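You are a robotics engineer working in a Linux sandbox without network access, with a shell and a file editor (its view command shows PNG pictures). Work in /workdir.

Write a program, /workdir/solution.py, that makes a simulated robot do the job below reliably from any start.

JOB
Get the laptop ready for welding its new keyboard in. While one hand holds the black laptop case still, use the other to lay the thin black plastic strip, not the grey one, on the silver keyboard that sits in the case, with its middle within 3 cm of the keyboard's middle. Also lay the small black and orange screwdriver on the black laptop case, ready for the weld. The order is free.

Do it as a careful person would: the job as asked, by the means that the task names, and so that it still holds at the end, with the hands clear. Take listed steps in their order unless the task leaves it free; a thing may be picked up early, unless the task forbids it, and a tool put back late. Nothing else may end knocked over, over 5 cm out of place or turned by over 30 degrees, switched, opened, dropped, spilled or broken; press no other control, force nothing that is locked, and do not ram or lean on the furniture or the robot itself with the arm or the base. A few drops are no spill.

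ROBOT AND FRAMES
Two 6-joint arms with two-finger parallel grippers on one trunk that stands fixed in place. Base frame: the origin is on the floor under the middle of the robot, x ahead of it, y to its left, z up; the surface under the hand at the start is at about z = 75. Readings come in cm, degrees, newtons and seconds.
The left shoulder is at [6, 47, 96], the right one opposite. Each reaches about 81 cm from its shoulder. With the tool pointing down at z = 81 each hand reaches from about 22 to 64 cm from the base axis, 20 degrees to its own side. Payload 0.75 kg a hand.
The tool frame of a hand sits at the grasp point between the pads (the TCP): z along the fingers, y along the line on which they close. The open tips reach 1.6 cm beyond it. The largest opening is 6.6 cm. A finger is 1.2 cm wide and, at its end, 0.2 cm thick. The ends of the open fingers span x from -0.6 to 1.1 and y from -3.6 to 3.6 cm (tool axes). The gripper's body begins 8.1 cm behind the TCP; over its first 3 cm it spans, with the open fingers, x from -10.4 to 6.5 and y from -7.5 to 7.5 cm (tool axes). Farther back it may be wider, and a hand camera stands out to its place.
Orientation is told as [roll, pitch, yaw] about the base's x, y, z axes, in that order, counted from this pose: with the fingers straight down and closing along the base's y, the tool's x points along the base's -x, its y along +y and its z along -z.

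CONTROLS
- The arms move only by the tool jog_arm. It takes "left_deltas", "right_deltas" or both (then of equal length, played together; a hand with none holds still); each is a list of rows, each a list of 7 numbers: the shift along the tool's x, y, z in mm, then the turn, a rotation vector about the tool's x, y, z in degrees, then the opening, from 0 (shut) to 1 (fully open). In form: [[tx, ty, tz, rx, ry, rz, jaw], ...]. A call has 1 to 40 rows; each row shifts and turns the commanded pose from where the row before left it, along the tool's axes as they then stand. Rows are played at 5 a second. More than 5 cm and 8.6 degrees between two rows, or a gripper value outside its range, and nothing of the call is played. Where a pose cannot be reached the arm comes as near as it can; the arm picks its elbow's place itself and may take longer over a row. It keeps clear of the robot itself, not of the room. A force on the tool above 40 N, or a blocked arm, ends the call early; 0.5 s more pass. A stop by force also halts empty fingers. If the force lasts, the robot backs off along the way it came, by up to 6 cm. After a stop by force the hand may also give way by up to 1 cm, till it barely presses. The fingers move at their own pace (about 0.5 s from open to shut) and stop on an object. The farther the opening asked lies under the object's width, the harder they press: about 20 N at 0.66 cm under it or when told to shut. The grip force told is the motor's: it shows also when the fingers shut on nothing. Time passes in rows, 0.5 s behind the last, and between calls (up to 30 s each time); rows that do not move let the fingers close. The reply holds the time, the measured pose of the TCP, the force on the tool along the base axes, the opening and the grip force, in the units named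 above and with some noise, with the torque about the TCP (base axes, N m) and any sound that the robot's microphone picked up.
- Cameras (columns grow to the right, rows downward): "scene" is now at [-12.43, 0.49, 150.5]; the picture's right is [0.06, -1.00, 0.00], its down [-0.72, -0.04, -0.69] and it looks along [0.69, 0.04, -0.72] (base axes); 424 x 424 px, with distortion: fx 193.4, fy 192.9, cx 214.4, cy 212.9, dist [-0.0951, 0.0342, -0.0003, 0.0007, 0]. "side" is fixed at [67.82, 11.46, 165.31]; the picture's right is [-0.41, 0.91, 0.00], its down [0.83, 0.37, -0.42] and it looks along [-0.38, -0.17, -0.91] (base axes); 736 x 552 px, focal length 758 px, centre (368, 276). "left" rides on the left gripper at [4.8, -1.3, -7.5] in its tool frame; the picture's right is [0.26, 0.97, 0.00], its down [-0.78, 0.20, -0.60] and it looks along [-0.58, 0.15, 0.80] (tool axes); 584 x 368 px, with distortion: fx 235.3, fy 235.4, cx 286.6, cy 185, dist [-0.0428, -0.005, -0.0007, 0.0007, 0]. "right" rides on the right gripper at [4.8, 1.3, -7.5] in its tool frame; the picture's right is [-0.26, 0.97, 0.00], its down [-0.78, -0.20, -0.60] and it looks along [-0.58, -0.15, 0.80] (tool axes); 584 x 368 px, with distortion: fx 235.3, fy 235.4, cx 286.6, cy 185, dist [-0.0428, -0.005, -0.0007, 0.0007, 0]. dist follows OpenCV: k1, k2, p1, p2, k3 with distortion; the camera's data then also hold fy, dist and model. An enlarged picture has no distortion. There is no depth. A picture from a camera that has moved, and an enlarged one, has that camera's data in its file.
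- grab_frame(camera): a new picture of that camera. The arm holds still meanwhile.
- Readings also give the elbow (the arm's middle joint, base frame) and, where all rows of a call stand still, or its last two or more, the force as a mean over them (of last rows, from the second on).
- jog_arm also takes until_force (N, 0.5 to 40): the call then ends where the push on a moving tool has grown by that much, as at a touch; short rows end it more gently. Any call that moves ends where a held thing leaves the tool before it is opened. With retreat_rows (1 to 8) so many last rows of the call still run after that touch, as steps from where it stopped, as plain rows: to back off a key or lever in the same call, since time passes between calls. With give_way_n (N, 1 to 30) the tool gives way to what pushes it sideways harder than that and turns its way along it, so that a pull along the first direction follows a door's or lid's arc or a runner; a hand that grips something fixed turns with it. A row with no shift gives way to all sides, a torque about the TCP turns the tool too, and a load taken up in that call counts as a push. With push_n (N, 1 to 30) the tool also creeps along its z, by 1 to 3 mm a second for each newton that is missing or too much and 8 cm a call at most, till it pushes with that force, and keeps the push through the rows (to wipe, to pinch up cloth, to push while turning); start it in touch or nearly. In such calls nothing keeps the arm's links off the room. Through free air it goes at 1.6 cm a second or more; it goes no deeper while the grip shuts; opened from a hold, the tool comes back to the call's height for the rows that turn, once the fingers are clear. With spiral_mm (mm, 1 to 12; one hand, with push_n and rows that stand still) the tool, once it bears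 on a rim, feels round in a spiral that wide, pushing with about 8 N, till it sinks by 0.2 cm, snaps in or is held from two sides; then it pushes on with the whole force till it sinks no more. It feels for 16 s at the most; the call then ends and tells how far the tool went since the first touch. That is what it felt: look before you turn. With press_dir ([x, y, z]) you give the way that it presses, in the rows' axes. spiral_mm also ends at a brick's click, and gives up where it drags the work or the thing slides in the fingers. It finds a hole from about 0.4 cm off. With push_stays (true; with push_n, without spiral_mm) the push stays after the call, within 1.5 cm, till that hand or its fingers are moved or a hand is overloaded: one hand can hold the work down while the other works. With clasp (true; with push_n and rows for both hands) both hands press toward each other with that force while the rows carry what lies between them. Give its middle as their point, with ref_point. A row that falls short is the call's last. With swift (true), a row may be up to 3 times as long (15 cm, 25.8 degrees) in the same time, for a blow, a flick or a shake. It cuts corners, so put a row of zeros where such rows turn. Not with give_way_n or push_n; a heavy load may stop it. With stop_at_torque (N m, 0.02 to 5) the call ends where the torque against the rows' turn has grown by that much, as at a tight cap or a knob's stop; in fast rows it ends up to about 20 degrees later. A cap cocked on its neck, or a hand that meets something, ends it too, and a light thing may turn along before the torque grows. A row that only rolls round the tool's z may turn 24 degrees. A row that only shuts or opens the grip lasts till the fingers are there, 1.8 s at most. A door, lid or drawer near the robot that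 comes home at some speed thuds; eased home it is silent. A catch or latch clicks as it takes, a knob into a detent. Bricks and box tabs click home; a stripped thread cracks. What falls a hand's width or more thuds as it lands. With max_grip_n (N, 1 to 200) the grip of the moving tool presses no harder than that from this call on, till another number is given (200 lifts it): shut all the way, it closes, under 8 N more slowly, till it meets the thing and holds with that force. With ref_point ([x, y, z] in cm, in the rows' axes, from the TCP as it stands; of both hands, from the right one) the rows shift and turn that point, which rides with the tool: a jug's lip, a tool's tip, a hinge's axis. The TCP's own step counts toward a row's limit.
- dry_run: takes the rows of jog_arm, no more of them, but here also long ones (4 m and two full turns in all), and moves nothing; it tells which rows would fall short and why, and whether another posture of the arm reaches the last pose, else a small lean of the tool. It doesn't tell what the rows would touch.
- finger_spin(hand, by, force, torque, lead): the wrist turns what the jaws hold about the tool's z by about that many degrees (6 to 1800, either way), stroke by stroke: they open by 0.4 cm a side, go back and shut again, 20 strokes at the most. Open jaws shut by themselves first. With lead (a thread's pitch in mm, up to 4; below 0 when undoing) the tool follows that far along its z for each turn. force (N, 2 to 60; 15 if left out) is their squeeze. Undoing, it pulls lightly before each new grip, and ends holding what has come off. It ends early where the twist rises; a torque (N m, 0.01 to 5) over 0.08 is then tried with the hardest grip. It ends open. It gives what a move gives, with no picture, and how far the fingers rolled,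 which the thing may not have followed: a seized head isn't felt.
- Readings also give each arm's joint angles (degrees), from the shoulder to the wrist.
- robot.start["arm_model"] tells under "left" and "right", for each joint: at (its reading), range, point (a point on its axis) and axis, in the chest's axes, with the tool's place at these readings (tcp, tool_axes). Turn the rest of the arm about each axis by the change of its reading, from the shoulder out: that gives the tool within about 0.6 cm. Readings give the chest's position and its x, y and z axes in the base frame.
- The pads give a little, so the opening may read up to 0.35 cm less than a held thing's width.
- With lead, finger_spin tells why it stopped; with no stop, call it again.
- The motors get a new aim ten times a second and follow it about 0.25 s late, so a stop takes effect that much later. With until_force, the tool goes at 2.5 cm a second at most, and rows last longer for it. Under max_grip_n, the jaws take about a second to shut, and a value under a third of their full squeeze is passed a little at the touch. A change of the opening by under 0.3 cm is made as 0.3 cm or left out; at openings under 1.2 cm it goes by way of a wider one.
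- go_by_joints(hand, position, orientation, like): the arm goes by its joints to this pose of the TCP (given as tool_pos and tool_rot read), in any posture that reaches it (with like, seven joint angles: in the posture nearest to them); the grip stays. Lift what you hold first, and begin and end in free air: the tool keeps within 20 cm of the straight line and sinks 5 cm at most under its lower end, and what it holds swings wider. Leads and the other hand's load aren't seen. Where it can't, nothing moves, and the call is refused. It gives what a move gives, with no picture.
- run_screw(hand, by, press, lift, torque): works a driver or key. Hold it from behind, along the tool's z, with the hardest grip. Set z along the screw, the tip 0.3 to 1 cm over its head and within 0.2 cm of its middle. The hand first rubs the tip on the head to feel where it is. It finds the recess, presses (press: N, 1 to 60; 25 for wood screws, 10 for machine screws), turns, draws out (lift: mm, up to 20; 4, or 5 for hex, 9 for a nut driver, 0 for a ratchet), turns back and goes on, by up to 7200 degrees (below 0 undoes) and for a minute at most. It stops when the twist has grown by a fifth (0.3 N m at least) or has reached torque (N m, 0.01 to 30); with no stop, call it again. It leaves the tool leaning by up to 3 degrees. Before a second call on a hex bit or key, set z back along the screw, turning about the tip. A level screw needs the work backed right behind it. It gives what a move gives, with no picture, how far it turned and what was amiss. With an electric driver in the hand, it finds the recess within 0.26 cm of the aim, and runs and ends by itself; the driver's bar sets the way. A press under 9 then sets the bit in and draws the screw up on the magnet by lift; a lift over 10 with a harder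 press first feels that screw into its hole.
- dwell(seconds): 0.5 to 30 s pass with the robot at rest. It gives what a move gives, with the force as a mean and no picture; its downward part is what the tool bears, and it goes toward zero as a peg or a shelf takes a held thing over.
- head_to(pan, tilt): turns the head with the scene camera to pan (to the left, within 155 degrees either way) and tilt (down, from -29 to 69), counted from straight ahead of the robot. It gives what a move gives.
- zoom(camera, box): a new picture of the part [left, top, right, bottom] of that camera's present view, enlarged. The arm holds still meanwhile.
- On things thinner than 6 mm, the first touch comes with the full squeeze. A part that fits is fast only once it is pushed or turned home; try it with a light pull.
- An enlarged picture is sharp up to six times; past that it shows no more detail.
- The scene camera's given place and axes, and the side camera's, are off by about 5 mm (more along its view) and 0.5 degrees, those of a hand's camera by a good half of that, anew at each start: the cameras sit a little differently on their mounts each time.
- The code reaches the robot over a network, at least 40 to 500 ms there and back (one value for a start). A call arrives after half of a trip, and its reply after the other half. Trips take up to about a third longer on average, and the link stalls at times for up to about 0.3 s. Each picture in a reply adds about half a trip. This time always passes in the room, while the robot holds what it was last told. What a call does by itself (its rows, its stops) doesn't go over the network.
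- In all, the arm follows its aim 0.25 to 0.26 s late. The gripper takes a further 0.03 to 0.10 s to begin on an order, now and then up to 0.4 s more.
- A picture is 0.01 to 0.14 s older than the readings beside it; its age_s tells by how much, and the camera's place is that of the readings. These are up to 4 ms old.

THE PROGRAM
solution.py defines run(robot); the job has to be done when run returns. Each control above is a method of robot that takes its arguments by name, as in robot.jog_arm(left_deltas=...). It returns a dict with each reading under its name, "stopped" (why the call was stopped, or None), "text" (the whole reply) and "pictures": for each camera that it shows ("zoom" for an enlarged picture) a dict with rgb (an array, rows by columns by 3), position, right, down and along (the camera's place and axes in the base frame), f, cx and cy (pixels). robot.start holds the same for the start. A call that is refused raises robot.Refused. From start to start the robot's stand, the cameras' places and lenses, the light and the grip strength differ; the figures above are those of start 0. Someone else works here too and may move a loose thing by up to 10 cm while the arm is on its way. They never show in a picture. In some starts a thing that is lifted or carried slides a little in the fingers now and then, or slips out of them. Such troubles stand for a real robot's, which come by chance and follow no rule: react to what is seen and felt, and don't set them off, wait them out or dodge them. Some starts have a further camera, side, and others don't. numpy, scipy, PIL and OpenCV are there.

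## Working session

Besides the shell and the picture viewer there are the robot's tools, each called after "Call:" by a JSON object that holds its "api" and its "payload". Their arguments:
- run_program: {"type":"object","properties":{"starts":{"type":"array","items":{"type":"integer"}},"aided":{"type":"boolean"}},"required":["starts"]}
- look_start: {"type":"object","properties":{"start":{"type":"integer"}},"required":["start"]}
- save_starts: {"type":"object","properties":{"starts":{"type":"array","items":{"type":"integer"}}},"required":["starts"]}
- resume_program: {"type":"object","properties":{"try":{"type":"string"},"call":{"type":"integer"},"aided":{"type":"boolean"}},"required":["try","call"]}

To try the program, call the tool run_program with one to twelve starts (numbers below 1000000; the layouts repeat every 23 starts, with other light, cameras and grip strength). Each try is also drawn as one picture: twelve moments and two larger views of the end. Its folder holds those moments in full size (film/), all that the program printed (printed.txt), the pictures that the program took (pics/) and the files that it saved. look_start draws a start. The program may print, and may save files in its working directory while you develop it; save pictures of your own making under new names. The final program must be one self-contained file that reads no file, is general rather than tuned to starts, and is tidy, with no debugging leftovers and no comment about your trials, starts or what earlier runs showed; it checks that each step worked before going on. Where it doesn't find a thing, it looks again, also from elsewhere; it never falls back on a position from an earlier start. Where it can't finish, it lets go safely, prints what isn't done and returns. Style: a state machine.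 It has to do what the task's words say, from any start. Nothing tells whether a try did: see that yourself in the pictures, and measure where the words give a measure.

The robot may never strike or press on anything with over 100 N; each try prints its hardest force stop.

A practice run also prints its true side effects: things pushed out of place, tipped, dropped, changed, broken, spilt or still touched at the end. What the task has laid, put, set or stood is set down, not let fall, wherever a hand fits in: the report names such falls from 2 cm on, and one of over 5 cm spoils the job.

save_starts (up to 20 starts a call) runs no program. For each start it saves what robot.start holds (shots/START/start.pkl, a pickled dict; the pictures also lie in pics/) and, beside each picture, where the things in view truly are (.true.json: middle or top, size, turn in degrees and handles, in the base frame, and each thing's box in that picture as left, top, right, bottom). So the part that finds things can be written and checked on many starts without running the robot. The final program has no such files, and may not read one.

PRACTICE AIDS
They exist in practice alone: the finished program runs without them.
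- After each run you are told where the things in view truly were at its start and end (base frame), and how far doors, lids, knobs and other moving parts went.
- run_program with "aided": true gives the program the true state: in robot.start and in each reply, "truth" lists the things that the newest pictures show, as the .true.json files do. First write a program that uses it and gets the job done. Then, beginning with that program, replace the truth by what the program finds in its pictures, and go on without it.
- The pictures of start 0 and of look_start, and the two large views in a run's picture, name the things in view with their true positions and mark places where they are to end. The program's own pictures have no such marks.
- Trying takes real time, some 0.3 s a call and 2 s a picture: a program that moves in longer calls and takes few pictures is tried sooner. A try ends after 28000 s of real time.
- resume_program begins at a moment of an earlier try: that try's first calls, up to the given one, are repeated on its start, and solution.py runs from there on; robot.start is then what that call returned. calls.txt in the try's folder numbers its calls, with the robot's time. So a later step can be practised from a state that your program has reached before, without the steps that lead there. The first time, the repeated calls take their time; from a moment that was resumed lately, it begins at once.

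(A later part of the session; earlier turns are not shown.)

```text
truly, at the start (base frame, cm): black plastic strip middle [47.2, 6.8, 75.7], turned -106.0 degrees; laptop top case middle [32.1, 4.0, 75.6], turned -90.0 degrees; new laptop keyboard middle [35.2, 4.3, 75.6], turned -90.0 degrees; small screwdriver middle [56.1, -9.5, 76.7], turned 84.0 degrees; keyboard flat lead middle [31.7, -10.4, 77.8], turned to -0.1 degrees (shut -25.0, open 150.0); keyboard flat lead end middle [37.0, -8.6, 78.3], turned to -0.0 degrees (shut -25.0, open 150.0); green soldering iron middle [31.1, 30.0, 76.3], turned -72.0 degrees; silicone repair mat middle [40.7, 3.3, 75.4], turned -90.0 degrees; pliers middle [29.9, -22.2, 75.8], turned -178.0 degrees; steel pry tool middle [45.4, 0.6, 75.4], turned -92.0 degrees; steel bracket middle [43.5, 29.2, 75.1], turned -90.0 degrees; second parts box lid middle [53.0, 16.6, 75.9], turned to -0.0 degrees (shut 0.0, open 186.0); first parts box lid middle [53.0, 21.1, 75.9], turned to -0.0 degrees (shut 0.0, open 186.0); grey plastic strip middle [53.2, 5.8, 75.6], turned -97.0 degrees; tweezers arm middle [52.0, -4.6, 76.1], turned to -0.0 degrees (shut 0.0, open 3.0); steel tweezers middle [52.0, -5.1, 75.6], turned -94.0 degrees
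truly, at the end (base frame, cm): black plastic strip middle [35.0, 3.8, 75.9], turned -90.0 degrees; laptop top case middle [32.1, 4.1, 75.6], turned -90.0 degrees; new laptop keyboard middle [35.2, 4.4, 75.6], turned -90.0 degrees; small screwdriver middle [25.2, 8.6, 76.5], turned 93.0 degrees; green soldering iron middle [31.1, 30.0, 76.3], turned -72.0 degrees; pliers middle [29.9, -22.2, 75.8], turned -178.0 degrees; steel bracket middle [43.5, 29.2, 75.1], turned -90.0 degrees; old laptop keyboard middle [46.0, -33.1, 75.3], turned 2.0 degrees; tip thermometer middle [41.0, -48.0, 76.6], turned -90.0 degrees; keyboard flat lead middle [31.8, -10.3, 77.6], turned to -2.6 degrees (shut -25.0, open 150.0); small wooden brush middle [51.0, -33.0, 75.9], turned -165.0 degrees; keyboard flat lead end middle [37.1, -8.5, 77.9], turned to -0.7 degrees (shut -25.0, open 150.0); big flat screwdriver middle [26.7, -61.4, 76.2], turned -90.0 degrees; first parts box lid middle [53.1, 21.1, 75.9], turned to -0.0 degrees (shut 0.0, open 186.0); sponge middle [55.0, -46.0, 76.6]; second parts box lid middle [53.1, 16.6, 75.9], turned to -0.0 degrees (shut 0.0, open 186.0)
truly, parts that move: keyboard flat lead turns from -25 (shut) to 150 (open) degrees: -0.1 at the start, -2.6 to -0.1 on the way, -2.6 at the end; keyboard flat lead end turns from -25 (shut) to 150 (open) degrees: -0 at the start, -0.7 to -0 on the way, -0.7 at the end; second parts box lid turns from 0 (shut) to 186 (open) degrees: -0 at the start, -0 to -0 on the way, -0 at the end; first parts box lid turns from 0 (shut) to 186 (open) degrees: -0 at the start, -0 to -0 on the way, -0 at the end; tweezers arm turns from 0 (shut) to 3 (open) degrees: -0 at the start, -0 to -0 on the way, -0 at the end; thermometer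 switch turns from -12 (shut) to 12 (open) degrees: -12 at the start, -12 to -12 on the way, -12 at the end; third parts box lid turns from 0 (shut) to 186 (open) degrees: 185.8 at the start, 185.8 to 185.8 on the way, 185.8 at the end
The left hand goes for the black strip.
CARRY: jog_arm was stopped: stopped in row 4 (left hand): the held thing left the tool; the commanded pose is now the measured one
The right hand goes for the screwdriver.
CARRY: jog_arm was stopped: stopped in row 1 (right hand): the held thing left the tool; the commanded pose is now the measured one
The right hand goes for the screwdriver.
Done: the strip lies on the keyboard and the screwdriver on the case.

start 118: the program ran to its end; ended at 124 s after 53 calls; force stops 0; side effects: none; picture: runs/023_start118/film.png
truly, at the start (base frame, cm): black plastic strip middle [52.2, 6.8, 75.7], turned -106.0 degrees; laptop top case middle [37.1, 4.0, 75.6], turned -90.0 degrees; new laptop keyboard middle [40.2, 4.3, 75.6], turned -90.0 degrees; small screwdriver middle [61.1, -9.5, 76.7], turned 84.0 degrees; keyboard flat lead middle [36.7, -10.4, 77.8], turned to -0.1 degrees (shut -25.0, open 150.0); keyboard flat lead end middle [42.0, -8.6, 78.3], turned to -0.0 degrees (shut -25.0, open 150.0); pliers middle [34.9, -22.2, 75.8], turned -178.0 degrees; green soldering iron middle [36.1, 30.0, 76.3], turned -72.0 degrees; steel bracket middle [48.5, 29.2, 75.1], turned -90.0 degrees; first parts box lid middle [58.0, 21.1, 75.9], turned to -0.0 degrees (shut 0.0, open 186.0); second parts box lid middle [58.0, 16.6, 75.9], turned to -0.0 degrees (shut 0.0, open 186.0); steel pry tool middle [50.4, 0.6, 75.4], turned -92.0 degrees; silicone repair mat middle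 [45.7, 3.3, 75.4], turned -90.0 degrees; soldering iron stand middle [63.0, 31.1, 79.7], turned -117.0 degrees; tweezers arm middle [57.0, -4.6, 76.1], turned to -0.0 degrees (shut 0.0, open 3.0); steel tweezers middle [57.0, -5.1, 75.6], turned -94.0 degrees
truly, at the end (base frame, cm): black plastic strip middle [40.0, 4.3, 75.9], turned -90.0 degrees; laptop top case middle [37.4, 4.2, 75.6], turned -90.0 degrees; new laptop keyboard middle [40.5, 4.5, 75.6], turned -90.0 degrees; small screwdriver middle [30.7, 7.9, 76.5], turned 89.0 degrees; green soldering iron middle [36.1, 30.0, 76.3], turned -72.0 degrees; pliers middle [34.9, -22.2, 75.8], turned -178.0 degrees; steel bracket middle [48.5, 29.2, 75.1], turned -90.0 degrees; tip thermometer middle [46.0, -48.0, 76.6], turned -90.0 degrees; keyboard flat lead middle [37.2, -10.2, 77.6], turned to -3.5 degrees (shut -25.0, open 150.0); old laptop keyboard middle [51.0, -33.1, 75.3], turned 2.0 degrees; big flat screwdriver middle [31.7, -61.4, 76.2], turned -90.0 degrees; small wooden brush middle [56.0, -33.0, 75.9], turned -165.0 degrees; keyboard flat lead end middle [42.4, -8.4, 77.8], turned to -0.8 degrees (shut -25.0, open 150.0); first parts box lid middle [58.1, 21.1, 75.9], turned to -0.0 degrees (shut 0.0, open 186.0); sponge middle [60.0, -46.0, 76.6]; second parts box lid middle [58.1, 16.6, 75.9], turned to -0.0 degrees (shut 0.0, open 186.0)
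truly, parts that move: keyboard flat lead turns from -25 (shut) to 150 (open) degrees: -0.1 at the start, -3.5 to -0.1 on the way, -3.5 at the end; keyboard flat lead end turns from -25 (shut) to 150 (open) degrees: -0 at the start, -0.8 to -0 on the way, -0.8 at the end; first parts box lid turns from 0 (shut) to 186 (open) degrees: -0 at the start, -0 to -0 on the way, -0 at the end; second parts box lid turns from 0 (shut) to 186 (open) degrees: -0 at the start, -0 to -0 on the way, -0 at the end; tweezers arm turns from 0 (shut) to 3 (open) degrees: -0 at the start, -0 to -0 on the way, -0 at the end; thermometer switch turns from -12 (shut) to 12 (open) degrees: -12 at the start, -12 to -12 on the way, -12 at the end; third parts box lid turns from 0 (shut) to 186 (open) degrees: 185.6 at the start, 185.6 to 185.8 on the way, 185.8 at the end
The left hand goes for the black strip.
The right hand goes for the screwdriver.
Done: the strip lies on the keyboard and the screwdriver on the case.

start 119: the program ran to its end; ended at 118 s after 64 calls; force stops 0; side effects: none; picture: runs/023_start119/film.png
truly, at the start (base frame, cm): black plastic strip middle [47.2, 11.9, 75.7], turned -106.0 degrees; laptop top case middle [32.1, 9.0, 75.6], turned -90.0 degrees; new laptop keyboard middle [35.2, 9.3, 75.6], turned -90.0 degrees; small screwdriver middle [56.1, -4.5, 76.7], turned 84.0 degrees; keyboard flat lead end middle [37.0, -3.5, 78.3], turned to -0.0 degrees (shut -25.0, open 150.0); keyboard flat lead middle [31.7, -5.3, 77.8], turned to -0.1 degrees (shut -25.0, open 150.0); pliers middle [29.9, -17.2, 75.8], turned -178.0 degrees; silicone repair mat middle [40.7, 8.3, 75.4], turned -90.0 degrees; green soldering iron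 middle [31.1, 35.0, 76.3], turned -72.0 degrees; second parts box lid middle [53.0, 21.6, 75.9], turned to -0.0 degrees (shut 0.0, open 186.0); steel pry tool middle [45.4, 5.6, 75.4], turned -92.0 degrees; first parts box lid middle [53.0, 26.1, 75.9], turned to -0.0 degrees (shut 0.0, open 186.0); steel bracket middle [43.5, 34.2, 75.1], turned -90.0 degrees; tweezers arm middle [52.0, 0.4, 76.1], turned to -0.0 degrees (shut 0.0, open 3.0); steel tweezers middle [52.0, -0.1, 75.6], turned -94.0 degrees; grey plastic strip middle [53.2, 10.9, 75.6], turned -97.0 degrees
truly, at the end (base frame, cm): black plastic strip middle [34.7, 8.8, 75.9], turned -91.0 degrees; laptop top case middle [32.1, 9.1, 75.6], turned -90.0 degrees; new laptop keyboard middle [35.2, 9.4, 75.6], turned -90.0 degrees; small screwdriver middle [23.7, 13.6, 76.5], turned 98.0 degrees; green soldering iron middle [31.1, 35.0, 76.3], turned -72.0 degrees; thermometer switch middle [36.2, -45.3, 78.1], turned to -12.0 degrees (shut -12.0, open 12.0); tip thermometer middle [41.0, -43.0, 76.6], turned -90.0 degrees; pliers middle [29.9, -17.2, 75.8], turned -178.0 degrees; steel bracket middle [43.5, 34.2, 75.1], turned -90.0 degrees; old laptop keyboard middle [46.0, -28.1, 75.3], turned 2.0 degrees; big flat screwdriver middle [26.7, -56.4, 76.2], turned -90.0 degrees; small wooden brush middle [51.0, -28.0, 75.9], turned -165.0 degrees; first parts box lid middle [53.1, 26.1, 75.9], turned to -0.0 degrees (shut 0.0, open 186.0); keyboard flat lead middle [31.9, -5.3, 77.6], turned to -3.2 degrees (shut -25.0, open 150.0); sponge middle [55.0, -41.0, 76.6]; second parts box lid middle [53.1, 21.6, 75.9], turned to -0.0 degrees (shut 0.0, open 186.0)
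truly, parts that move: keyboard flat lead end turns from -25 (shut) to 150 (open) degrees: -0 at the start, -0.8 to -0 on the way, -0.8 at the end; keyboard flat lead turns from -25 (shut) to 150 (open) degrees: -0.1 at the start, -3.2 to -0.1 on the way, -3.2 at the end; second parts box lid turns from 0 (shut) to 186 (open) degrees: -0 at the start, -0 to -0 on the way, -0 at the end; first parts box lid turns from 0 (shut) to 186 (open) degrees: -0 at the start, -0 to -0 on the way, -0 at the end; tweezers arm turns from 0 (shut) to 3 (open) degrees: -0 at the start, -0 to -0 on the way, -0 at the end; thermometer switch turns from -12 (shut) to 12 (open) degrees: -12 at the start, -12 to -12 on the way, -12 at the end; third parts box lid turns from 0 (shut) to 186 (open) degrees: 185.8 at the start, 185.8 to 185.8 on the way, 185.8 at the end
The left hand goes for the black strip.
The right hand goes for the screwdriver.
Done: the strip lies on the keyboard and the screwdriver on the case.

start 120: the program ran to its end; ended at 148 s after 73 calls; force stops 0; side effects: none; picture: runs/023_start120/film.png
truly, at the start (base frame, cm): black plastic strip middle [47.2, 6.8, 75.7], turned -106.0 degrees; laptop top case middle [32.1, 4.0, 75.6], turned -90.0 degrees; new laptop keyboard middle [35.2, 4.3, 75.6], turned -90.0 degrees; small screwdriver middle [56.1, -9.5, 76.7], turned 84.0 degrees; silicone repair mat middle [40.7, 3.3, 75.4], turned -90.0 degrees; second parts box lid middle [53.0, 16.6, 75.9], turned to -0.0 degrees (shut 0.0, open 186.0); keyboard flat lead end middle [37.0, -8.6, 78.3], turned to -0.0 degrees (shut -25.0, open 150.0); keyboard flat lead middle [31.7, -10.4, 77.8], turned to -0.1 degrees (shut -25.0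, open 150.0); first parts box lid middle [53.0, 21.1, 75.9], turned to -0.0 degrees (shut 0.0, open 186.0); green soldering iron middle [31.1, 30.0, 76.3], turned -72.0 degrees; steel bracket middle [43.5, 29.2, 75.1], turned -90.0 degrees; steel pry tool middle [45.4, 0.6, 75.4], turned -92.0 degrees; grey plastic strip middle [53.2, 5.8, 75.6], turned -97.0 degrees; pliers middle [29.9, -22.2, 75.8], turned -178.0 degrees; third parts box lid middle [60.0, 12.5, 75.5], turned to 185.6 degrees (shut 0.0, open 186.0); tweezers arm middle [52.0, -4.6, 76.1], turned to -0.0 degrees (shut 0.0, open 3.0)
truly, at the end (base frame, cm): black plastic strip middle [34.8, 4.1, 75.9], turned -90.0 degrees; laptop top case middle [32.1, 4.1, 75.6], turned -90.0 degrees; new laptop keyboard middle [35.2, 4.4, 75.6], turned -90.0 degrees; small screwdriver middle [25.5, 8.6, 76.5], turned 85.0 degrees; green soldering iron middle [31.1, 30.0, 76.3], turned -72.0 degrees; pliers middle [29.9, -22.2, 75.8], turned -178.0 degrees; steel bracket middle [43.5, 29.2, 75.1], turned -90.0 degrees; old laptop keyboard middle [46.0, -33.1, 75.3], turned 2.0 degrees; tip thermometer middle [41.0, -48.0, 76.6], turned -90.0 degrees; keyboard flat lead middle [31.9, -10.3, 77.6], turned to -3.3 degrees (shut -25.0, open 150.0); small wooden brush middle [51.0, -33.0, 75.9], turned -165.0 degrees; keyboard flat lead end middle [37.1, -8.5, 77.8], turned to -0.8 degrees (shut -25.0, open 150.0); big flat screwdriver middle [26.7, -61.4, 76.2], turned -90.0 degrees; first parts box lid middle [53.1, 21.2, 75.9], turned to -0.0 degrees (shut 0.0, open 186.0); sponge middle [55.0, -46.0, 76.6]; second parts box lid middle [53.1, 16.6, 75.9], turned to -0.0 degrees (shut 0.0, open 186.0)
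truly, parts that move: second parts box lid turns from 0 (shut) to 186 (open) degrees: -0 at the start, -0 to -0 on the way, -0 at the end; keyboard flat lead end turns from -25 (shut) to 150 (open) degrees: -0 at the start, -0.8 to -0 on the way, -0.8 at the end; keyboard flat lead turns from -25 (shut) to 150 (open) degrees: -0.1 at the start, -3.3 to -0.1 on the way, -3.3 at the end; first parts box lid turns from 0 (shut) to 186 (open) degrees: -0 at the start, -0 to -0 on the way, -0 at the end; third parts box lid turns from 0 (shut) to 186 (open) degrees: 185.6 at the start, 185.6 to 185.8 on the way, 185.8 at the end; tweezers arm turns from 0 (shut) to 3 (open) degrees: -0 at the start, -0 to -0 on the way, -0 at the end; thermometer switch turns from -12 (shut) to 12 (open) degrees: -12 at the start, -12 to -12 on the way, -12 at the end
The left hand goes for the black strip.
The right hand goes for the screwdriver.
TAKE: jog_arm was stopped: stopped in row 2 (right hand): the held thing left the tool; the commanded pose is now the measured one
The right hand goes for the screwdriver.
SET_DOWN: jog_arm was stopped: stopped in row 3 (right hand): the held thing left the tool; the commanded pose is now the measured one
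Done: the strip lies on the keyboard and the screwdriver on the case.

start 121: the program ran to its end; ended at 117 s after 52 calls; force stops 0; side effects: none; picture: runs/023_start121/film.png
truly, at the start (base frame, cm): black plastic strip middle [52.2, 6.8, 75.7], turned -106.0 degrees; laptop top case middle [37.1, 4.0, 75.6], turned -90.0 degrees; new laptop keyboard middle [40.2, 4.3, 75.6], turned -90.0 degrees; small screwdriver middle [61.1, -9.5, 76.7], turned 84.0 degrees; green soldering iron middle [36.1, 30.0, 76.3], turned -72.0 degrees; keyboard flat lead middle [36.7, -10.4, 77.8], turned to -0.1 degrees (shut -25.0, open 150.0); steel bracket middle [48.5, 29.2, 75.1], turned -90.0 degrees; keyboard flat lead end middle [42.0, -8.6, 78.3], turned to -0.0 degrees (shut -25.0, open 150.0); silicone repair mat middle [45.7, 3.3, 75.4], turned -90.0 degrees; pliers middle [34.9, -22.2, 75.8], turned -178.0 degrees; second parts box lid middle [58.0, 16.6, 75.9], turned to -0.0 degrees (shut 0.0, open 186.0); first parts box lid middle [58.0, 21.1, 75.9], turned to -0.0 degrees (shut 0.0, open 186.0); steel pry tool middle [50.4, 0.6, 75.4], turned -92.0 degrees; grey plastic strip middle [58.2, 5.8, 75.6], turned -97.0 degrees; third parts box lid middle [65.0, 12.5, 75.5], turned to 185.6 degrees (shut 0.0, open 186.0); soldering iron stand middle [63.0, 31.1, 79.7], turned -117.0 degrees
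truly, at the end (base frame, cm): black plastic strip middle [39.8, 4.6, 75.9], turned -90.0 degrees; laptop top case middle [37.1, 4.1, 75.6], turned -90.0 degrees; new laptop keyboard middle [40.2, 4.4, 75.6], turned -90.0 degrees; small screwdriver middle [30.6, 9.5, 76.4], turned 84.0 degrees; green soldering iron middle [36.1, 30.0, 76.3], turned -72.0 degrees; pliers middle [34.9, -22.2, 75.8], turned -178.0 degrees; thermometer switch middle [41.2, -50.3, 78.1], turned to -12.0 degrees (shut -12.0, open 12.0); steel bracket middle [48.5, 29.2, 75.1], turned -90.0 degrees; tip thermometer middle [46.0, -48.0, 76.6], turned -90.0 degrees; keyboard flat lead middle [36.9, -10.3, 77.6], turned to -3.2 degrees (shut -25.0, open 150.0); old laptop keyboard middle [51.0, -33.1, 75.3], turned 2.0 degrees; big flat screwdriver middle [31.7, -61.4, 76.2], turned -90.0 degrees; keyboard flat lead end middle [42.1, -8.5, 77.8], turned to -0.8 degrees (shut -25.0, open 150.0); small wooden brush middle [56.0, -33.0, 75.9], turned -165.0 degrees; first parts box lid middle [58.1, 21.1, 75.9], turned to -0.0 degrees (shut 0.0, open 186.0); sponge middle [60.0, -46.0, 76.6]
truly, parts that move: keyboard flat lead turns from -25 (shut) to 150 (open) degrees: -0.1 at the start, -3.2 to -0.1 on the way, -3.2 at the end; keyboard flat lead end turns from -25 (shut) to 150 (open) degrees: -0 at the start, -0.8 to -0 on the way, -0.8 at the end; second parts box lid turns from 0 (shut) to 186 (open) degrees: -0 at the start, -0 to -0 on the way, -0 at the end; first parts box lid turns from 0 (shut) to 186 (open) degrees: -0 at the start, -0 to -0 on the way, -0 at the end; third parts box lid turns from 0 (shut) to 186 (open) degrees: 185.6 at the start, 185.6 to 185.8 on the way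, 185.8 at the end; tweezers arm turns from 0 (shut) to 3 (open) degrees: -0 at the start, -0 to -0 on the way, -0 at the end; thermometer switch turns from -12 (shut) to 12 (open) degrees: -12 at the start, -12 to -12 on the way, -12 at the end
The left hand goes for the black strip.
The right hand goes for the screwdriver.
Done: the strip lies on the keyboard and the screwdriver on the case.

start 122: the program ran to its end; ended at 122 s after 55 calls; force stops 0; side effects: none; picture: runs/023_start122/film.png
truly, at the start (base frame, cm): black plastic strip middle [47.2, 11.9, 75.7], turned -106.0 degrees; laptop top case middle [32.1, 9.0, 75.6], turned -90.0 degrees; new laptop keyboard middle [35.2, 9.3, 75.6], turned -90.0 degrees; small screwdriver middle [56.1, -4.5, 76.7], turned 84.0 degrees; keyboard flat lead end middle [37.0, -3.5, 78.3], turned to -0.0 degrees (shut -25.0, open 150.0); keyboard flat lead middle [31.7, -5.3, 77.8], turned to -0.1 degrees (shut -25.0, open 150.0); pliers middle [29.9, -17.2, 75.8], turned -178.0 degrees; steel pry tool middle [45.4, 5.6, 75.4], turned -92.0 degrees; silicone repair mat middle [40.7, 8.3, 75.4], turned -90.0 degrees; tweezers arm middle [52.0, 0.4, 76.1], turned to -0.0 degrees (shut 0.0, open 3.0); steel tweezers middle [52.0, -0.1, 75.6], turned -94.0 degrees; old laptop keyboard middle [46.0, -28.1, 75.3], turned 2.0 degrees; green soldering iron middle [31.1, 35.0, 76.3], turned -72.0 degrees; grey plastic strip middle [53.2, 10.9, 75.6], turned -97.0 degrees; small wooden brush middle [51.0, -28.0, 75.9], turned -165.0 degrees; second parts box lid middle [53.0, 21.6, 75.9], turned to -0.0 degrees (shut 0.0, open 186.0)
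truly, at the end (base frame, cm): black plastic strip middle [34.7, 9.7, 75.9], turned -90.0 degrees; laptop top case middle [32.1, 9.1, 75.6], turned -90.0 degrees; new laptop keyboard middle [35.2, 9.4, 75.6], turned -90.0 degrees; small screwdriver middle [24.8, 14.4, 76.4], turned 89.0 degrees; green soldering iron middle [31.1, 35.0, 76.3], turned -72.0 degrees; thermometer switch middle [36.2, -45.3, 78.1], turned to -12.0 degrees (shut -12.0, open 12.0); tip thermometer middle [41.0, -43.0, 76.6], turned -90.0 degrees; pliers middle [29.9, -17.2, 75.8], turned -178.0 degrees; steel bracket middle [43.5, 34.2, 75.1], turned -90.0 degrees; old laptop keyboard middle [46.0, -28.1, 75.3], turned 2.0 degrees; big flat screwdriver middle [26.7, -56.4, 76.2], turned -90.0 degrees; small wooden brush middle [51.0, -28.0, 75.9], turned -165.0 degrees; first parts box lid middle [53.1, 26.1, 75.9], turned to -0.0 degrees (shut 0.0, open 186.0); keyboard flat lead middle [31.9, -5.3, 77.6], turned to -3.2 degrees (shut -25.0, open 150.0); sponge middle [55.0, -41.0, 76.6]; second parts box lid middle [53.1, 21.6, 75.9], turned to -0.0 degrees (shut 0.0, open 186.0)
truly, parts that move: keyboard flat lead end turns from -25 (shut) to 150 (open) degrees: -0 at the start, -0.8 to -0 on the way, -0.8 at the end; keyboard flat lead turns from -25 (shut) to 150 (open) degrees: -0.1 at the start, -3.2 to -0.1 on the way, -3.2 at the end; tweezers arm turns from 0 (shut) to 3 (open) degrees: -0 at the start, -0 to -0 on the way, -0 at the end; second parts box lid turns from 0 (shut) to 186 (open) degrees: -0 at the start, -0 to -0 on the way, -0 at the end; first parts box lid turns from 0 (shut) to 186 (open) degrees: -0 at the start, -0 to -0 on the way, -0 at the end; thermometer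 switch turns from -12 (shut) to 12 (open) degrees: -12 at the start, -12 to -12 on the way, -12 at the end; third parts box lid turns from 0 (shut) to 186 (open) degrees: 185.8 at the start, 185.8 to 185.8 on the way, 185.8 at the end
The left hand goes for the black strip.
The right hand goes for the screwdriver.
Done: the strip lies on the keyboard and the screwdriver on the case.
```

```bash
cd /workdir && cat src/1_head.py && cat src/4_job.py
```

```text
"""Get the laptop ready for welding its keyboard in.

One hand holds the case down while the other lays the black strip on the middle of the
keyboard; then the screwdriver is laid on the case's palm rest.  The scene camera finds the
things and checks the results; the hand cameras guide each grip.

Lengths are in cm and angles in degrees, in the base frame unless a comment says otherwise.
"""
from copy import copy
from dataclasses import dataclass, replace
from enum import Enum, auto
from itertools import product
from typing import Callable

import cv2
import numpy as np
from scipy.optimize import least_squares
from scipy.spatial.transform import Rotation

UP = np.array([0.0, 0.0, 1.0])
TOOL_DOWN = np.diag([-1.0, 1.0, -1.0])
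TABLE_Z = 75.0
WORK_Z = TABLE_Z + 0.7              # the mat's ridges, the keyboard and the inside of the case
HANDLE_Z = TABLE_Z + 2.0            # the screwdriver's handle where it lies
WORK_AREA = np.array([45.0, 0.0, WORK_Z])
ANY_YAW = np.arange(-90, 90, 4)

KEYBOARD_SIZE = (31.0, 13.0)
KEYBOARD_COVERED = 0.8              # by the case, on the side away from the palm rest
MAT_REACH = 25.0                    # how far the mat extends from the keyboard's middle
STRIP_SIZE = (9.7, 1.8)
HANDLE_SIZE = (7.6, 2.5)            # from the orange collar to the orange cap
TIP_LENGTH = 1.6                    # from the TCP to the fingertips
TIP_WIDTH = 1.1
FULL_OPENING = 6.6
ABOVE_FINGERS = [120, 0, 464, 150]  # the part of a hand camera's picture that the open fingers leave free
# Points on the gripper's body, in the tool's axes, and the corner (x, z) of the robot's own platform.
HAND_OUTLINE = np.array(list(product((-10.4, -5.0, 0.0, 6.5), (-7.5, 0.0, 7.5), (-8.1, -11.1))))
PLATFORM_CORNER = np.array([18.3, 83.8])


class Setback(Exception):
    """A step did not work out; the hands withdraw and the job goes on from a new look."""


# ---------------------------------------------------------------- geometry

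def heading(yaw):
    return np.array([np.cos(np.radians(yaw)), np.sin(np.radians(yaw)), 0.0])


def turn_by(rotation_vector):
    return Rotation.from_rotvec(rotation_vector, degrees=True).as_matrix()


def turn_of(matrix):
    return Rotation.from_matrix(matrix).as_rotvec(degrees=True)


def angle_between(axes, other_axes):
    return float(np.linalg.norm(turn_of(axes @ other_axes.T)))


def tool_axes(roll=0.0, pitch=0.0, yaw=0.0):
    return Rotation.from_euler("xyz", [roll, pitch, yaw], degrees=True).as_matrix() @ TOOL_DOWN


def level_distance(a, b):
    return float(np.linalg.norm((a - b)[:2]))


@dataclass
class Spot:
    """Where a thing lies: its middle, the heading of its length and how well it was matched."""
    centre: np.ndarray
    yaw: float
    score: float = 0.0

    def point(self, along, across):
        return self.centre + along * heading(self.yaw) + across * heading(self.yaw + 90)

    def shifted(self, shift):
        return replace(self, centre=self.centre + shift)

    def local(self, point):
        offset = point - self.centre
        return np.array([offset @ heading(self.yaw), offset @ heading(self.yaw + 90)])


# ---------------------------------------------------------------- the job

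@dataclass(frozen=True)
class Item:
    """A thing to be laid down: how it is recognised, how it is gripped and where it belongs."""
    name: str
    pattern: Callable           # for a hand camera right above it
    least_score: float
    opening: float              # of the fingers round it
    precision: float            # with which they have to be centred on it
    widths: tuple               # the least and the most that they read when they hold it
    grip_force: float
    grip_lift: float            # of the fingertips above what it lies on, so that they pinch nothing else
    shifts: tuple               # grip points along it, best first
    best_pitch: float
    roll_cost: float            # how badly it takes fingertips at unequal heights
    goal: float                 # from the keyboard's middle towards the palm rest
    goal_leans: tuple           # of the hand, away from the palm rest, as it sets it down; best first
    tolerance: tuple            # of its place, along and across the keyboard


STRIP = Item(name="black strip", pattern=strip_outline_pattern, least_score=0.26,
             opening=3.0, precision=0.18, widths=(1.45, 2.0), grip_force=12, grip_lift=0.0,
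             shifts=(0, 2.4, -2.4, 1.2, -1.2), best_pitch=20, roll_cost=4.0,
             goal=0.0, goal_leans=(0,), tolerance=(2.3, 2.3))
SCREWDRIVER = Item(name="screwdriver", pattern=handle_pattern, least_score=0.03,
                   opening=4.6, precision=0.4, widths=(1.6, 2.9), grip_force=20, grip_lift=0.35,
                   shifts=(0, 0.8), best_pitch=5, roll_cost=2.5,
                   goal=10.0, goal_leans=(10, 16, 22), tolerance=(7.0, 3.0))
ITEMS = (STRIP, SCREWDRIVER)


@dataclass(frozen=True)
class Grip:
    """Where along a thing the fingers take it, and how the hand leans across it and along it."""
    shift: float
    roll: float
    pitch: float
    goal_lean: float

    def pose(self, spot, lift):
        """The point between the fingertips, so high above the work, and the tool's axes."""
        lean = Rotation.from_euler("yxz", [self.pitch, self.roll, spot.yaw], degrees=True)
        return np.r_[spot.point(self.shift, 0)[:2], WORK_Z + lift], lean.as_matrix() @ TOOL_DOWN


@dataclass
class Finding:
    """An item and the keyboard, where the scene camera places them."""
    spot: Spot
    keyboard: Spot

    @property
    def on_keyboard(self):
        return self.keyboard.local(self.spot.centre)


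class State(Enum):
    SURVEY = auto()
    HOLD_CASE = auto()
    APPROACH = auto()
    ALIGN = auto()
    TAKE = auto()
    CARRY = auto()
    SET_DOWN = auto()
    RECOVER = auto()
    END = auto()


class Job:
    MAX_ATTEMPTS = 7
    MAX_SETBACKS = 16
    SIGHT_LIFT, HOVER_LIFT, CLOSE_LIFT, CARRY_LIFT = 10.0, 5.0, 1.6, 2.5    # of the fingertips

    def __init__(self, robot):
        self.link = Link(robot)
        self.arms = [Arm(self.link, "left"), Arm(self.link, "right")]
        self.overview = View(robot.start["pictures"]["scene"])
        self.attempts = dict.fromkeys(ITEMS, 0)
        self.setbacks = self.misses = 0
        self.open_items = list(ITEMS)
        self.laid_with_case_held = False
        self.main_view = self.finding = None
        self.backdrop = None                # an earlier main view, with the strip painted out
        self.scene_error = np.zeros(3)      # from where the scene camera sees a thing to where a hand finds it
        self.keyboard = self.item = self.spot = self.grip = self.worker = self.holder = None

    def run(self):
        steps = {State.SURVEY: self.survey, State.HOLD_CASE: self.hold_case, State.APPROACH: self.approach,
                 State.ALIGN: self.align, State.TAKE: self.take, State.CARRY: self.carry,
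                 State.SET_DOWN: self.set_down, State.RECOVER: self.recover}
        state = State.SURVEY
        while state is not State.END:
            try:
                state = steps[state]()
            except Setback as setback:
                print(f"{state.name}: {setback}")
                self.setbacks += 1
                self.misses += 1
                state = State.RECOVER if self.setbacks <= self.MAX_SETBACKS + 2 else State.END
        for item in self.open_items:
            print(f"Not done: the {item.name} is not seen in its place.")
        if not self.open_items:
            print("Done: the strip lies on the keyboard and the screwdriver on the case.")

    # ---- finding things

    def scene_view(self):
        """The work area, enlarged."""
        height, width = self.overview.rgb.shape[:2]
        half = int(0.37 * self.overview.lens[0, 0])
        column, row = np.clip(self.overview.pixel(WORK_AREA), half, [width - half, height - half]).astype(int).tolist()
        return self.link.look("scene", [column - half, row - half, column + half, row + half])

    def find_keyboard(self):
        """The keyboard in a new view of the scene camera; where it is not seen, the head turns and looks again."""
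        for pan in (None, 15, -15, 0):
            if pan is not None:
                self.link.act("head_to", pan=pan, tilt=50)
                self.overview, self.backdrop = self.link.look("scene"), None
            self.main_view = self.scene_view()
            keyboard = search(self.main_view, keyboard_pattern, 36, WORK_AREA, 25, np.arange(-180, 180, 5), 0.4)
            if keyboard.score > 0.25:
                return keyboard
        raise Setback("the keyboard is not seen")

    def viewpoints(self, keyboard):
        """The scene camera's view; then, for what it misses, each hand's from above, shifted to agree with it."""
        yield self.main_view
        for arm in self.arms:
            arm.settle(WORK_AREA + [-17.0, arm.outward * 10.0, 31.0], tool_axes(0, -16, -15 * arm.outward), within=2.0)
            view = arm.look(keyboard, spread=4.5, box=ABOVE_FINGERS)
            arm.park()
            shift, agreement = case_shift(self.main_view, view, keyboard, 4.0)
            if agreement > 0.1:
                view.place -= shift
                yield view

    def find_strip(self, view, keyboard, screwdriver):
        """Once the strip has been seen, it is told from other dark things by what has changed since."""
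        if self.backdrop and view is self.main_view:
            changes = view.dark_changes(self.backdrop)
            if screwdriver:
                changes = changes.painted(screwdriver, HANDLE_SIZE[0] + 3, HANDLE_SIZE[1] + 2, 255)
            spot = search(changes, dark_bar_pattern, 15, keyboard.centre, 35, ANY_YAW, 0.15)
            if spot.score > 0.25:
                return spot
        masked = view
        for end in (-1, 1):                 # the narrow ends of the case's frame look like the strip
            frame = Spot(keyboard.point(end * (KEYBOARD_SIZE[0] / 2 + 2.5), 0), keyboard.yaw)
            masked = masked.painted(frame, 5, 2 * KEYBOARD_SIZE[1], 0)
        spot = search(masked, black_strip_pattern, 12, keyboard.centre, MAT_REACH, ANY_YAW, 0.15)
        if spot.score < (0.35 if view is self.main_view else 0.55):     # glare misleads the hands' cameras more
            return None
        if self.backdrop:
            if match(self.backdrop, black_strip_pattern, 12, spot.centre, 2.5, ANY_YAW, 0.15).score > 0.2:
                return None                 # it lay there while the strip was elsewhere
        elif view is self.main_view:
            self.backdrop = view.painted(spot, STRIP_SIZE[0] + 1.3, STRIP_SIZE[1] + 1.2, 255)
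        return spot

    def find_items(self):
        """A Finding for each item that is seen."""
        keyboard, found = self.find_keyboard(), {}
        if self.finding and level_distance(keyboard.centre, self.finding.keyboard.centre) > 1.2:
            self.backdrop = None
        for view in self.viewpoints(keyboard):
            screwdriver = search(view, handle_pattern, 13, np.r_[WORK_AREA[:2], HANDLE_Z], 33, ANY_YAW, 0.15)
            if screwdriver.score < 0.15:
                screwdriver = None
            for item, spot in ((STRIP, self.find_strip(view, keyboard, screwdriver)), (SCREWDRIVER, screwdriver)):
                if spot:
                    found.setdefault(item, Finding(spot, keyboard))
            if len(found) == len(ITEMS):
                break
        return found

    def is_done(self, item, finding):
        if np.linalg.norm((finding.on_keyboard - [0, item.goal]) / item.tolerance) > 1:
            return False
        if item is STRIP:
            return self.laid_with_case_held
        return abs(heading(finding.spot.yaw) @ heading(finding.keyboard.yaw)) > np.cos(np.radians(20))

    def sight_case(self, arm):
        """Look down on the case with a hand's camera: that shows how the hand truly stands.

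        The keyboard and the item are shifted to where this hand has to look for them.
        """
        outward = self.keyboard.yaw + (0 if arm.outward * heading(self.keyboard.yaw)[1] > 0 else 180)
        arm.jaw = STRIP.opening / FULL_OPENING
        arm.settle(self.keyboard.centre + self.SIGHT_LIFT * UP, tool_axes(0, 28, outward), within=2.0)
        view = arm.look(self.keyboard, spread=4.5)
        shift, agreement = case_shift(self.main_view, view, self.finding.keyboard, 4.0)
        if agreement < 0.1:
            raise Setback("the case is not where it was seen")
        arm.calibrate_camera(view)
        self.keyboard, self.spot = self.finding.keyboard.shifted(shift), self.finding.spot.shifted(shift)
        self.scene_error = shift

    # ---- planning

    def goal_pose(self, spot, grip, lift):
        """The hand above the item's goal, where it is to lie lengthwise, turned the shorter way."""
        turn = (self.keyboard.yaw - spot.yaw + 90) % 180 - 90
        goal = Spot(self.keyboard.point(0, self.item.goal), spot.yaw + turn)
        roll = grip.goal_lean * np.sign(heading(goal.yaw) @ heading(self.keyboard.yaw))
        return replace(grip, roll=roll).pose(goal, lift)

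    def carry_route(self, spot, grip):
        """A low way to the goal, clear of the flat lead at the keyboard's end; it turns only over the keyboard."""
        route = [self.goal_pose(spot, grip, self.CARRY_LIFT)]
        along, across = self.keyboard.local(spot.centre)
        if across < -KEYBOARD_SIZE[1] / 4:
            entry = self.keyboard.point(np.clip(along, -4, 4), -KEYBOARD_SIZE[1] / 4)
            route.insert(0, grip.pose(Spot(entry, spot.yaw), self.CARRY_LIFT))
        return route

    def feasible(self, arm, spot, grip):
        return arm.can_follow([grip.pose(spot, self.HOVER_LIFT), grip.pose(spot, -0.7),
                               *self.carry_route(spot, grip), self.goal_pose(spot, grip, 0.0)])

    def plan_grip(self, arms, spots):
        """The best grip within reach, as (arm, spot, grip); after each miss another point is preferred."""
        item = self.item
        wanted_shift = item.shifts[self.misses % len(item.shifts)]

        def cost(option):
            grip = option[2]
            body_low = 2 * max(abs(grip.pitch) - 25, 0)
            camera_low = 30 if grip.pitch < 0 else 0
            return (abs(grip.pitch - item.best_pitch) + body_low + camera_low + item.roll_cost * abs(grip.roll)
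                    + 12 * abs(grip.shift - wanted_shift) + 2 * grip.goal_lean)

        grips = [Grip(*values)
                 for values in product(item.shifts, range(-24, 25, 3), range(-30, 36, 5), item.goal_leans)]
        for option in sorted(product(arms, spots, grips), key=cost):
            if self.feasible(*option):
                return option
        raise Setback(f"the {item.name} is out of reach")

    # ---- states

    def survey(self):
        """With the hands out of the way, see what is in place and choose what to do next."""
        for arm in self.arms:
            arm.park()
        found = self.find_items()
        self.open_items = [item for item in ITEMS if item not in found or not self.is_done(item, found[item])]
        candidates = [item for item in self.open_items if item in found and self.attempts[item] < self.MAX_ATTEMPTS]
        if not candidates or self.setbacks >= self.MAX_SETBACKS:
            return State.END
        in_the_way = SCREWDRIVER in candidates and abs(found[SCREWDRIVER].on_keyboard[1]) < KEYBOARD_SIZE[1] / 2 + 1
        self.item = SCREWDRIVER if in_the_way else candidates[0]
        self.attempts[self.item] += 1
        self.finding = found[self.item]
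        self.keyboard = self.finding.keyboard.shifted(self.scene_error)
        spot = self.finding.spot.shifted(self.scene_error)
        if not self.spot or level_distance(self.spot.centre, spot.centre) > 2.0:
            self.misses = 0
        self.worker, spot, _ = self.plan_grip(self.arms, [spot, Spot(spot.centre, spot.yaw + 180)])
        self.finding.spot.yaw = spot.yaw
        print(f"The {self.worker.side} hand goes for the {self.item.name}.")
        return State.HOLD_CASE if self.item is STRIP else State.APPROACH

    def hold_case(self):
        """Press the other hand's shut fingers on the palm rest, and leave them there."""
        self.holder = arm = next(arm for arm in self.arms if arm is not self.worker)
        self.sight_case(arm)
        outward = 9.0 if SCREWDRIVER in self.open_items else 13.0
        point = self.keyboard.point(outward * np.sign(arm.outward * heading(self.keyboard.yaw)[1]),
                                    KEYBOARD_SIZE[1] / 2 + 2.5)
        axes = tool_axes(-12 * arm.outward, 0, 0)
        if not arm.can_follow([(point, axes)]):
            raise Setback("the palm rest is out of reach")
        arm.jaw = 0.0
        arm.settle(point + 8.0 * UP, axes, within=1.0)
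        arm.move(point + 1.8 * UP, axes, step=1.5)
        arm.press_down(5, push_stays=True)
        if not arm.pressing or abs(arm.tip[2] - WORK_Z) > 1.2 or level_distance(arm.tip, point) > 1.5:
            raise Setback("the holding hand does not rest on the case")
        shift, agreement = case_shift(self.main_view, self.scene_view(), self.finding.keyboard, 4.0)
        if agreement < 0.4 or np.linalg.norm(shift) > 1.0:
            raise Setback("the case has moved")
        return State.APPROACH

    def approach(self):
        self.sight_case(self.worker)
        self.worker.jaw = self.item.opening / FULL_OPENING
        return State.ALIGN

    def find_below_hand(self, reach, turn):
        """Find the item anew, within so many cm and degrees of where it is thought to lie."""
        view = self.worker.look(self.keyboard, spread=1.0)
        yaws = self.spot.yaw + np.arange(-turn, turn + 1, 3)
        self.spot = search(view, self.item.pattern, 13, self.spot.centre, reach, yaws, 0.06)
        if self.spot.score < self.item.least_score:
            raise Setback(f"the {self.item.name} is not where it was seen")

    def align(self):
        """Bring the open fingers down over the item, looking anew at each step."""
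        arm, item = self.worker, self.item
        self.grip = self.plan_grip([arm], [self.spot])[2]
        arm.settle(*self.grip.pose(self.spot, self.HOVER_LIFT), within=0.8)
        self.find_below_hand(reach=2.5, turn=18)
        if not self.feasible(arm, self.spot, self.grip):
            self.grip = self.plan_grip([arm], [self.spot])[2]
        for _ in range(7):
            tip, axes = self.grip.pose(self.spot, self.CLOSE_LIFT)
            along, across = self.spot.local(arm.tip) - self.spot.local(tip)
            if arm.tip[2] > tip[2] + 1.5:
                arm.move(tip, axes, step=0.8)
            elif max(abs(along), abs(across)) > 1.2:
                arm.settle(*self.grip.pose(self.spot, self.HOVER_LIFT), within=0.8)
            elif abs(across) > item.precision or abs(turn_of(axes @ arm.axes.T)[2]) > 3:
                arm.nudge(-across * heading(self.spot.yaw + 90), axes)
            else:
                return State.TAKE
            self.find_below_hand(reach=1.5, turn=6)
        raise Setback(f"the fingers do not come to rest over the {item.name}")

    def take(self):
        """Lower the fingertips to what the item lies on, grip it and lift it.

        The hand gives way as it shuts, so that a finger caught on a ridge of the mat does no harm.
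        """
        arm, item = self.worker, self.item
        arm.press_down(2)
        arm.ease_up(item.grip_lift - item.opening / 2 * abs(arm.axes[2, 1]))
        arm.set_opening(0.0, max_grip_n=item.grip_force, give_way_n=1)
        if not self.holds_item() and (self.misses + 1) % len(item.shifts):
            print(f"The fingers missed the {item.name} and try another point.")
            self.misses += 1
            arm.set_opening(item.opening, give_way_n=1)
            arm.rise_to(WORK_Z + self.HOVER_LIFT)
            return State.ALIGN
        self.check_grip()
        arm.rise_to(WORK_Z + self.CARRY_LIFT)
        self.check_grip()
        return State.CARRY

    def holds_item(self):
        least, most = self.item.widths
        return least < self.worker.opening < most

    def check_grip(self):
        if not self.holds_item():
            raise Setback(f"the fingers, {self.worker.opening:.2f} cm apart, do not hold the {self.item.name}")

    def carry(self):
        for pose in self.carry_route(self.spot, self.grip):
            self.worker.settle(*pose, within=0.8, step=1.5)
            self.check_grip()
        return State.SET_DOWN

    def set_down(self):
        """With the case still held, lower the item until it or the fingers touch, let go and withdraw."""
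        if self.holder and not self.holder.pressing:
            self.holder.press_down(5, push_stays=True)
        self.worker.move(*self.goal_pose(self.spot, self.grip, 1.0), step=0.5)
        self.let_go()
        self.withdraw()
        return State.SURVEY

    def let_go(self):
        """Open the working hand, after lowering it to a touch if it holds anything."""
        if self.worker.opening > 0.15:
            self.worker.press_down(2)
        if self.item is STRIP:
            self.laid_with_case_held = self.holder.pressing
        self.worker.set_opening(self.item.opening)

    def withdraw(self):
        for arm in filter(None, (self.worker, self.holder)):
            arm.park()
        self.worker = self.holder = None

    def recover(self):
        """Set down whatever the fingers hold, where they are, and withdraw."""
        try:
            if self.worker and self.worker.jaw == 0.0:
                self.let_go()
            self.withdraw()
        except Setback:
            if self.holder:
                self.holder.rise_to(WORK_Z + 5.0)       # a blocked holding hand stops the other one too
            raise
        return State.SURVEY


def run(robot):
    Job(robot).run()
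```

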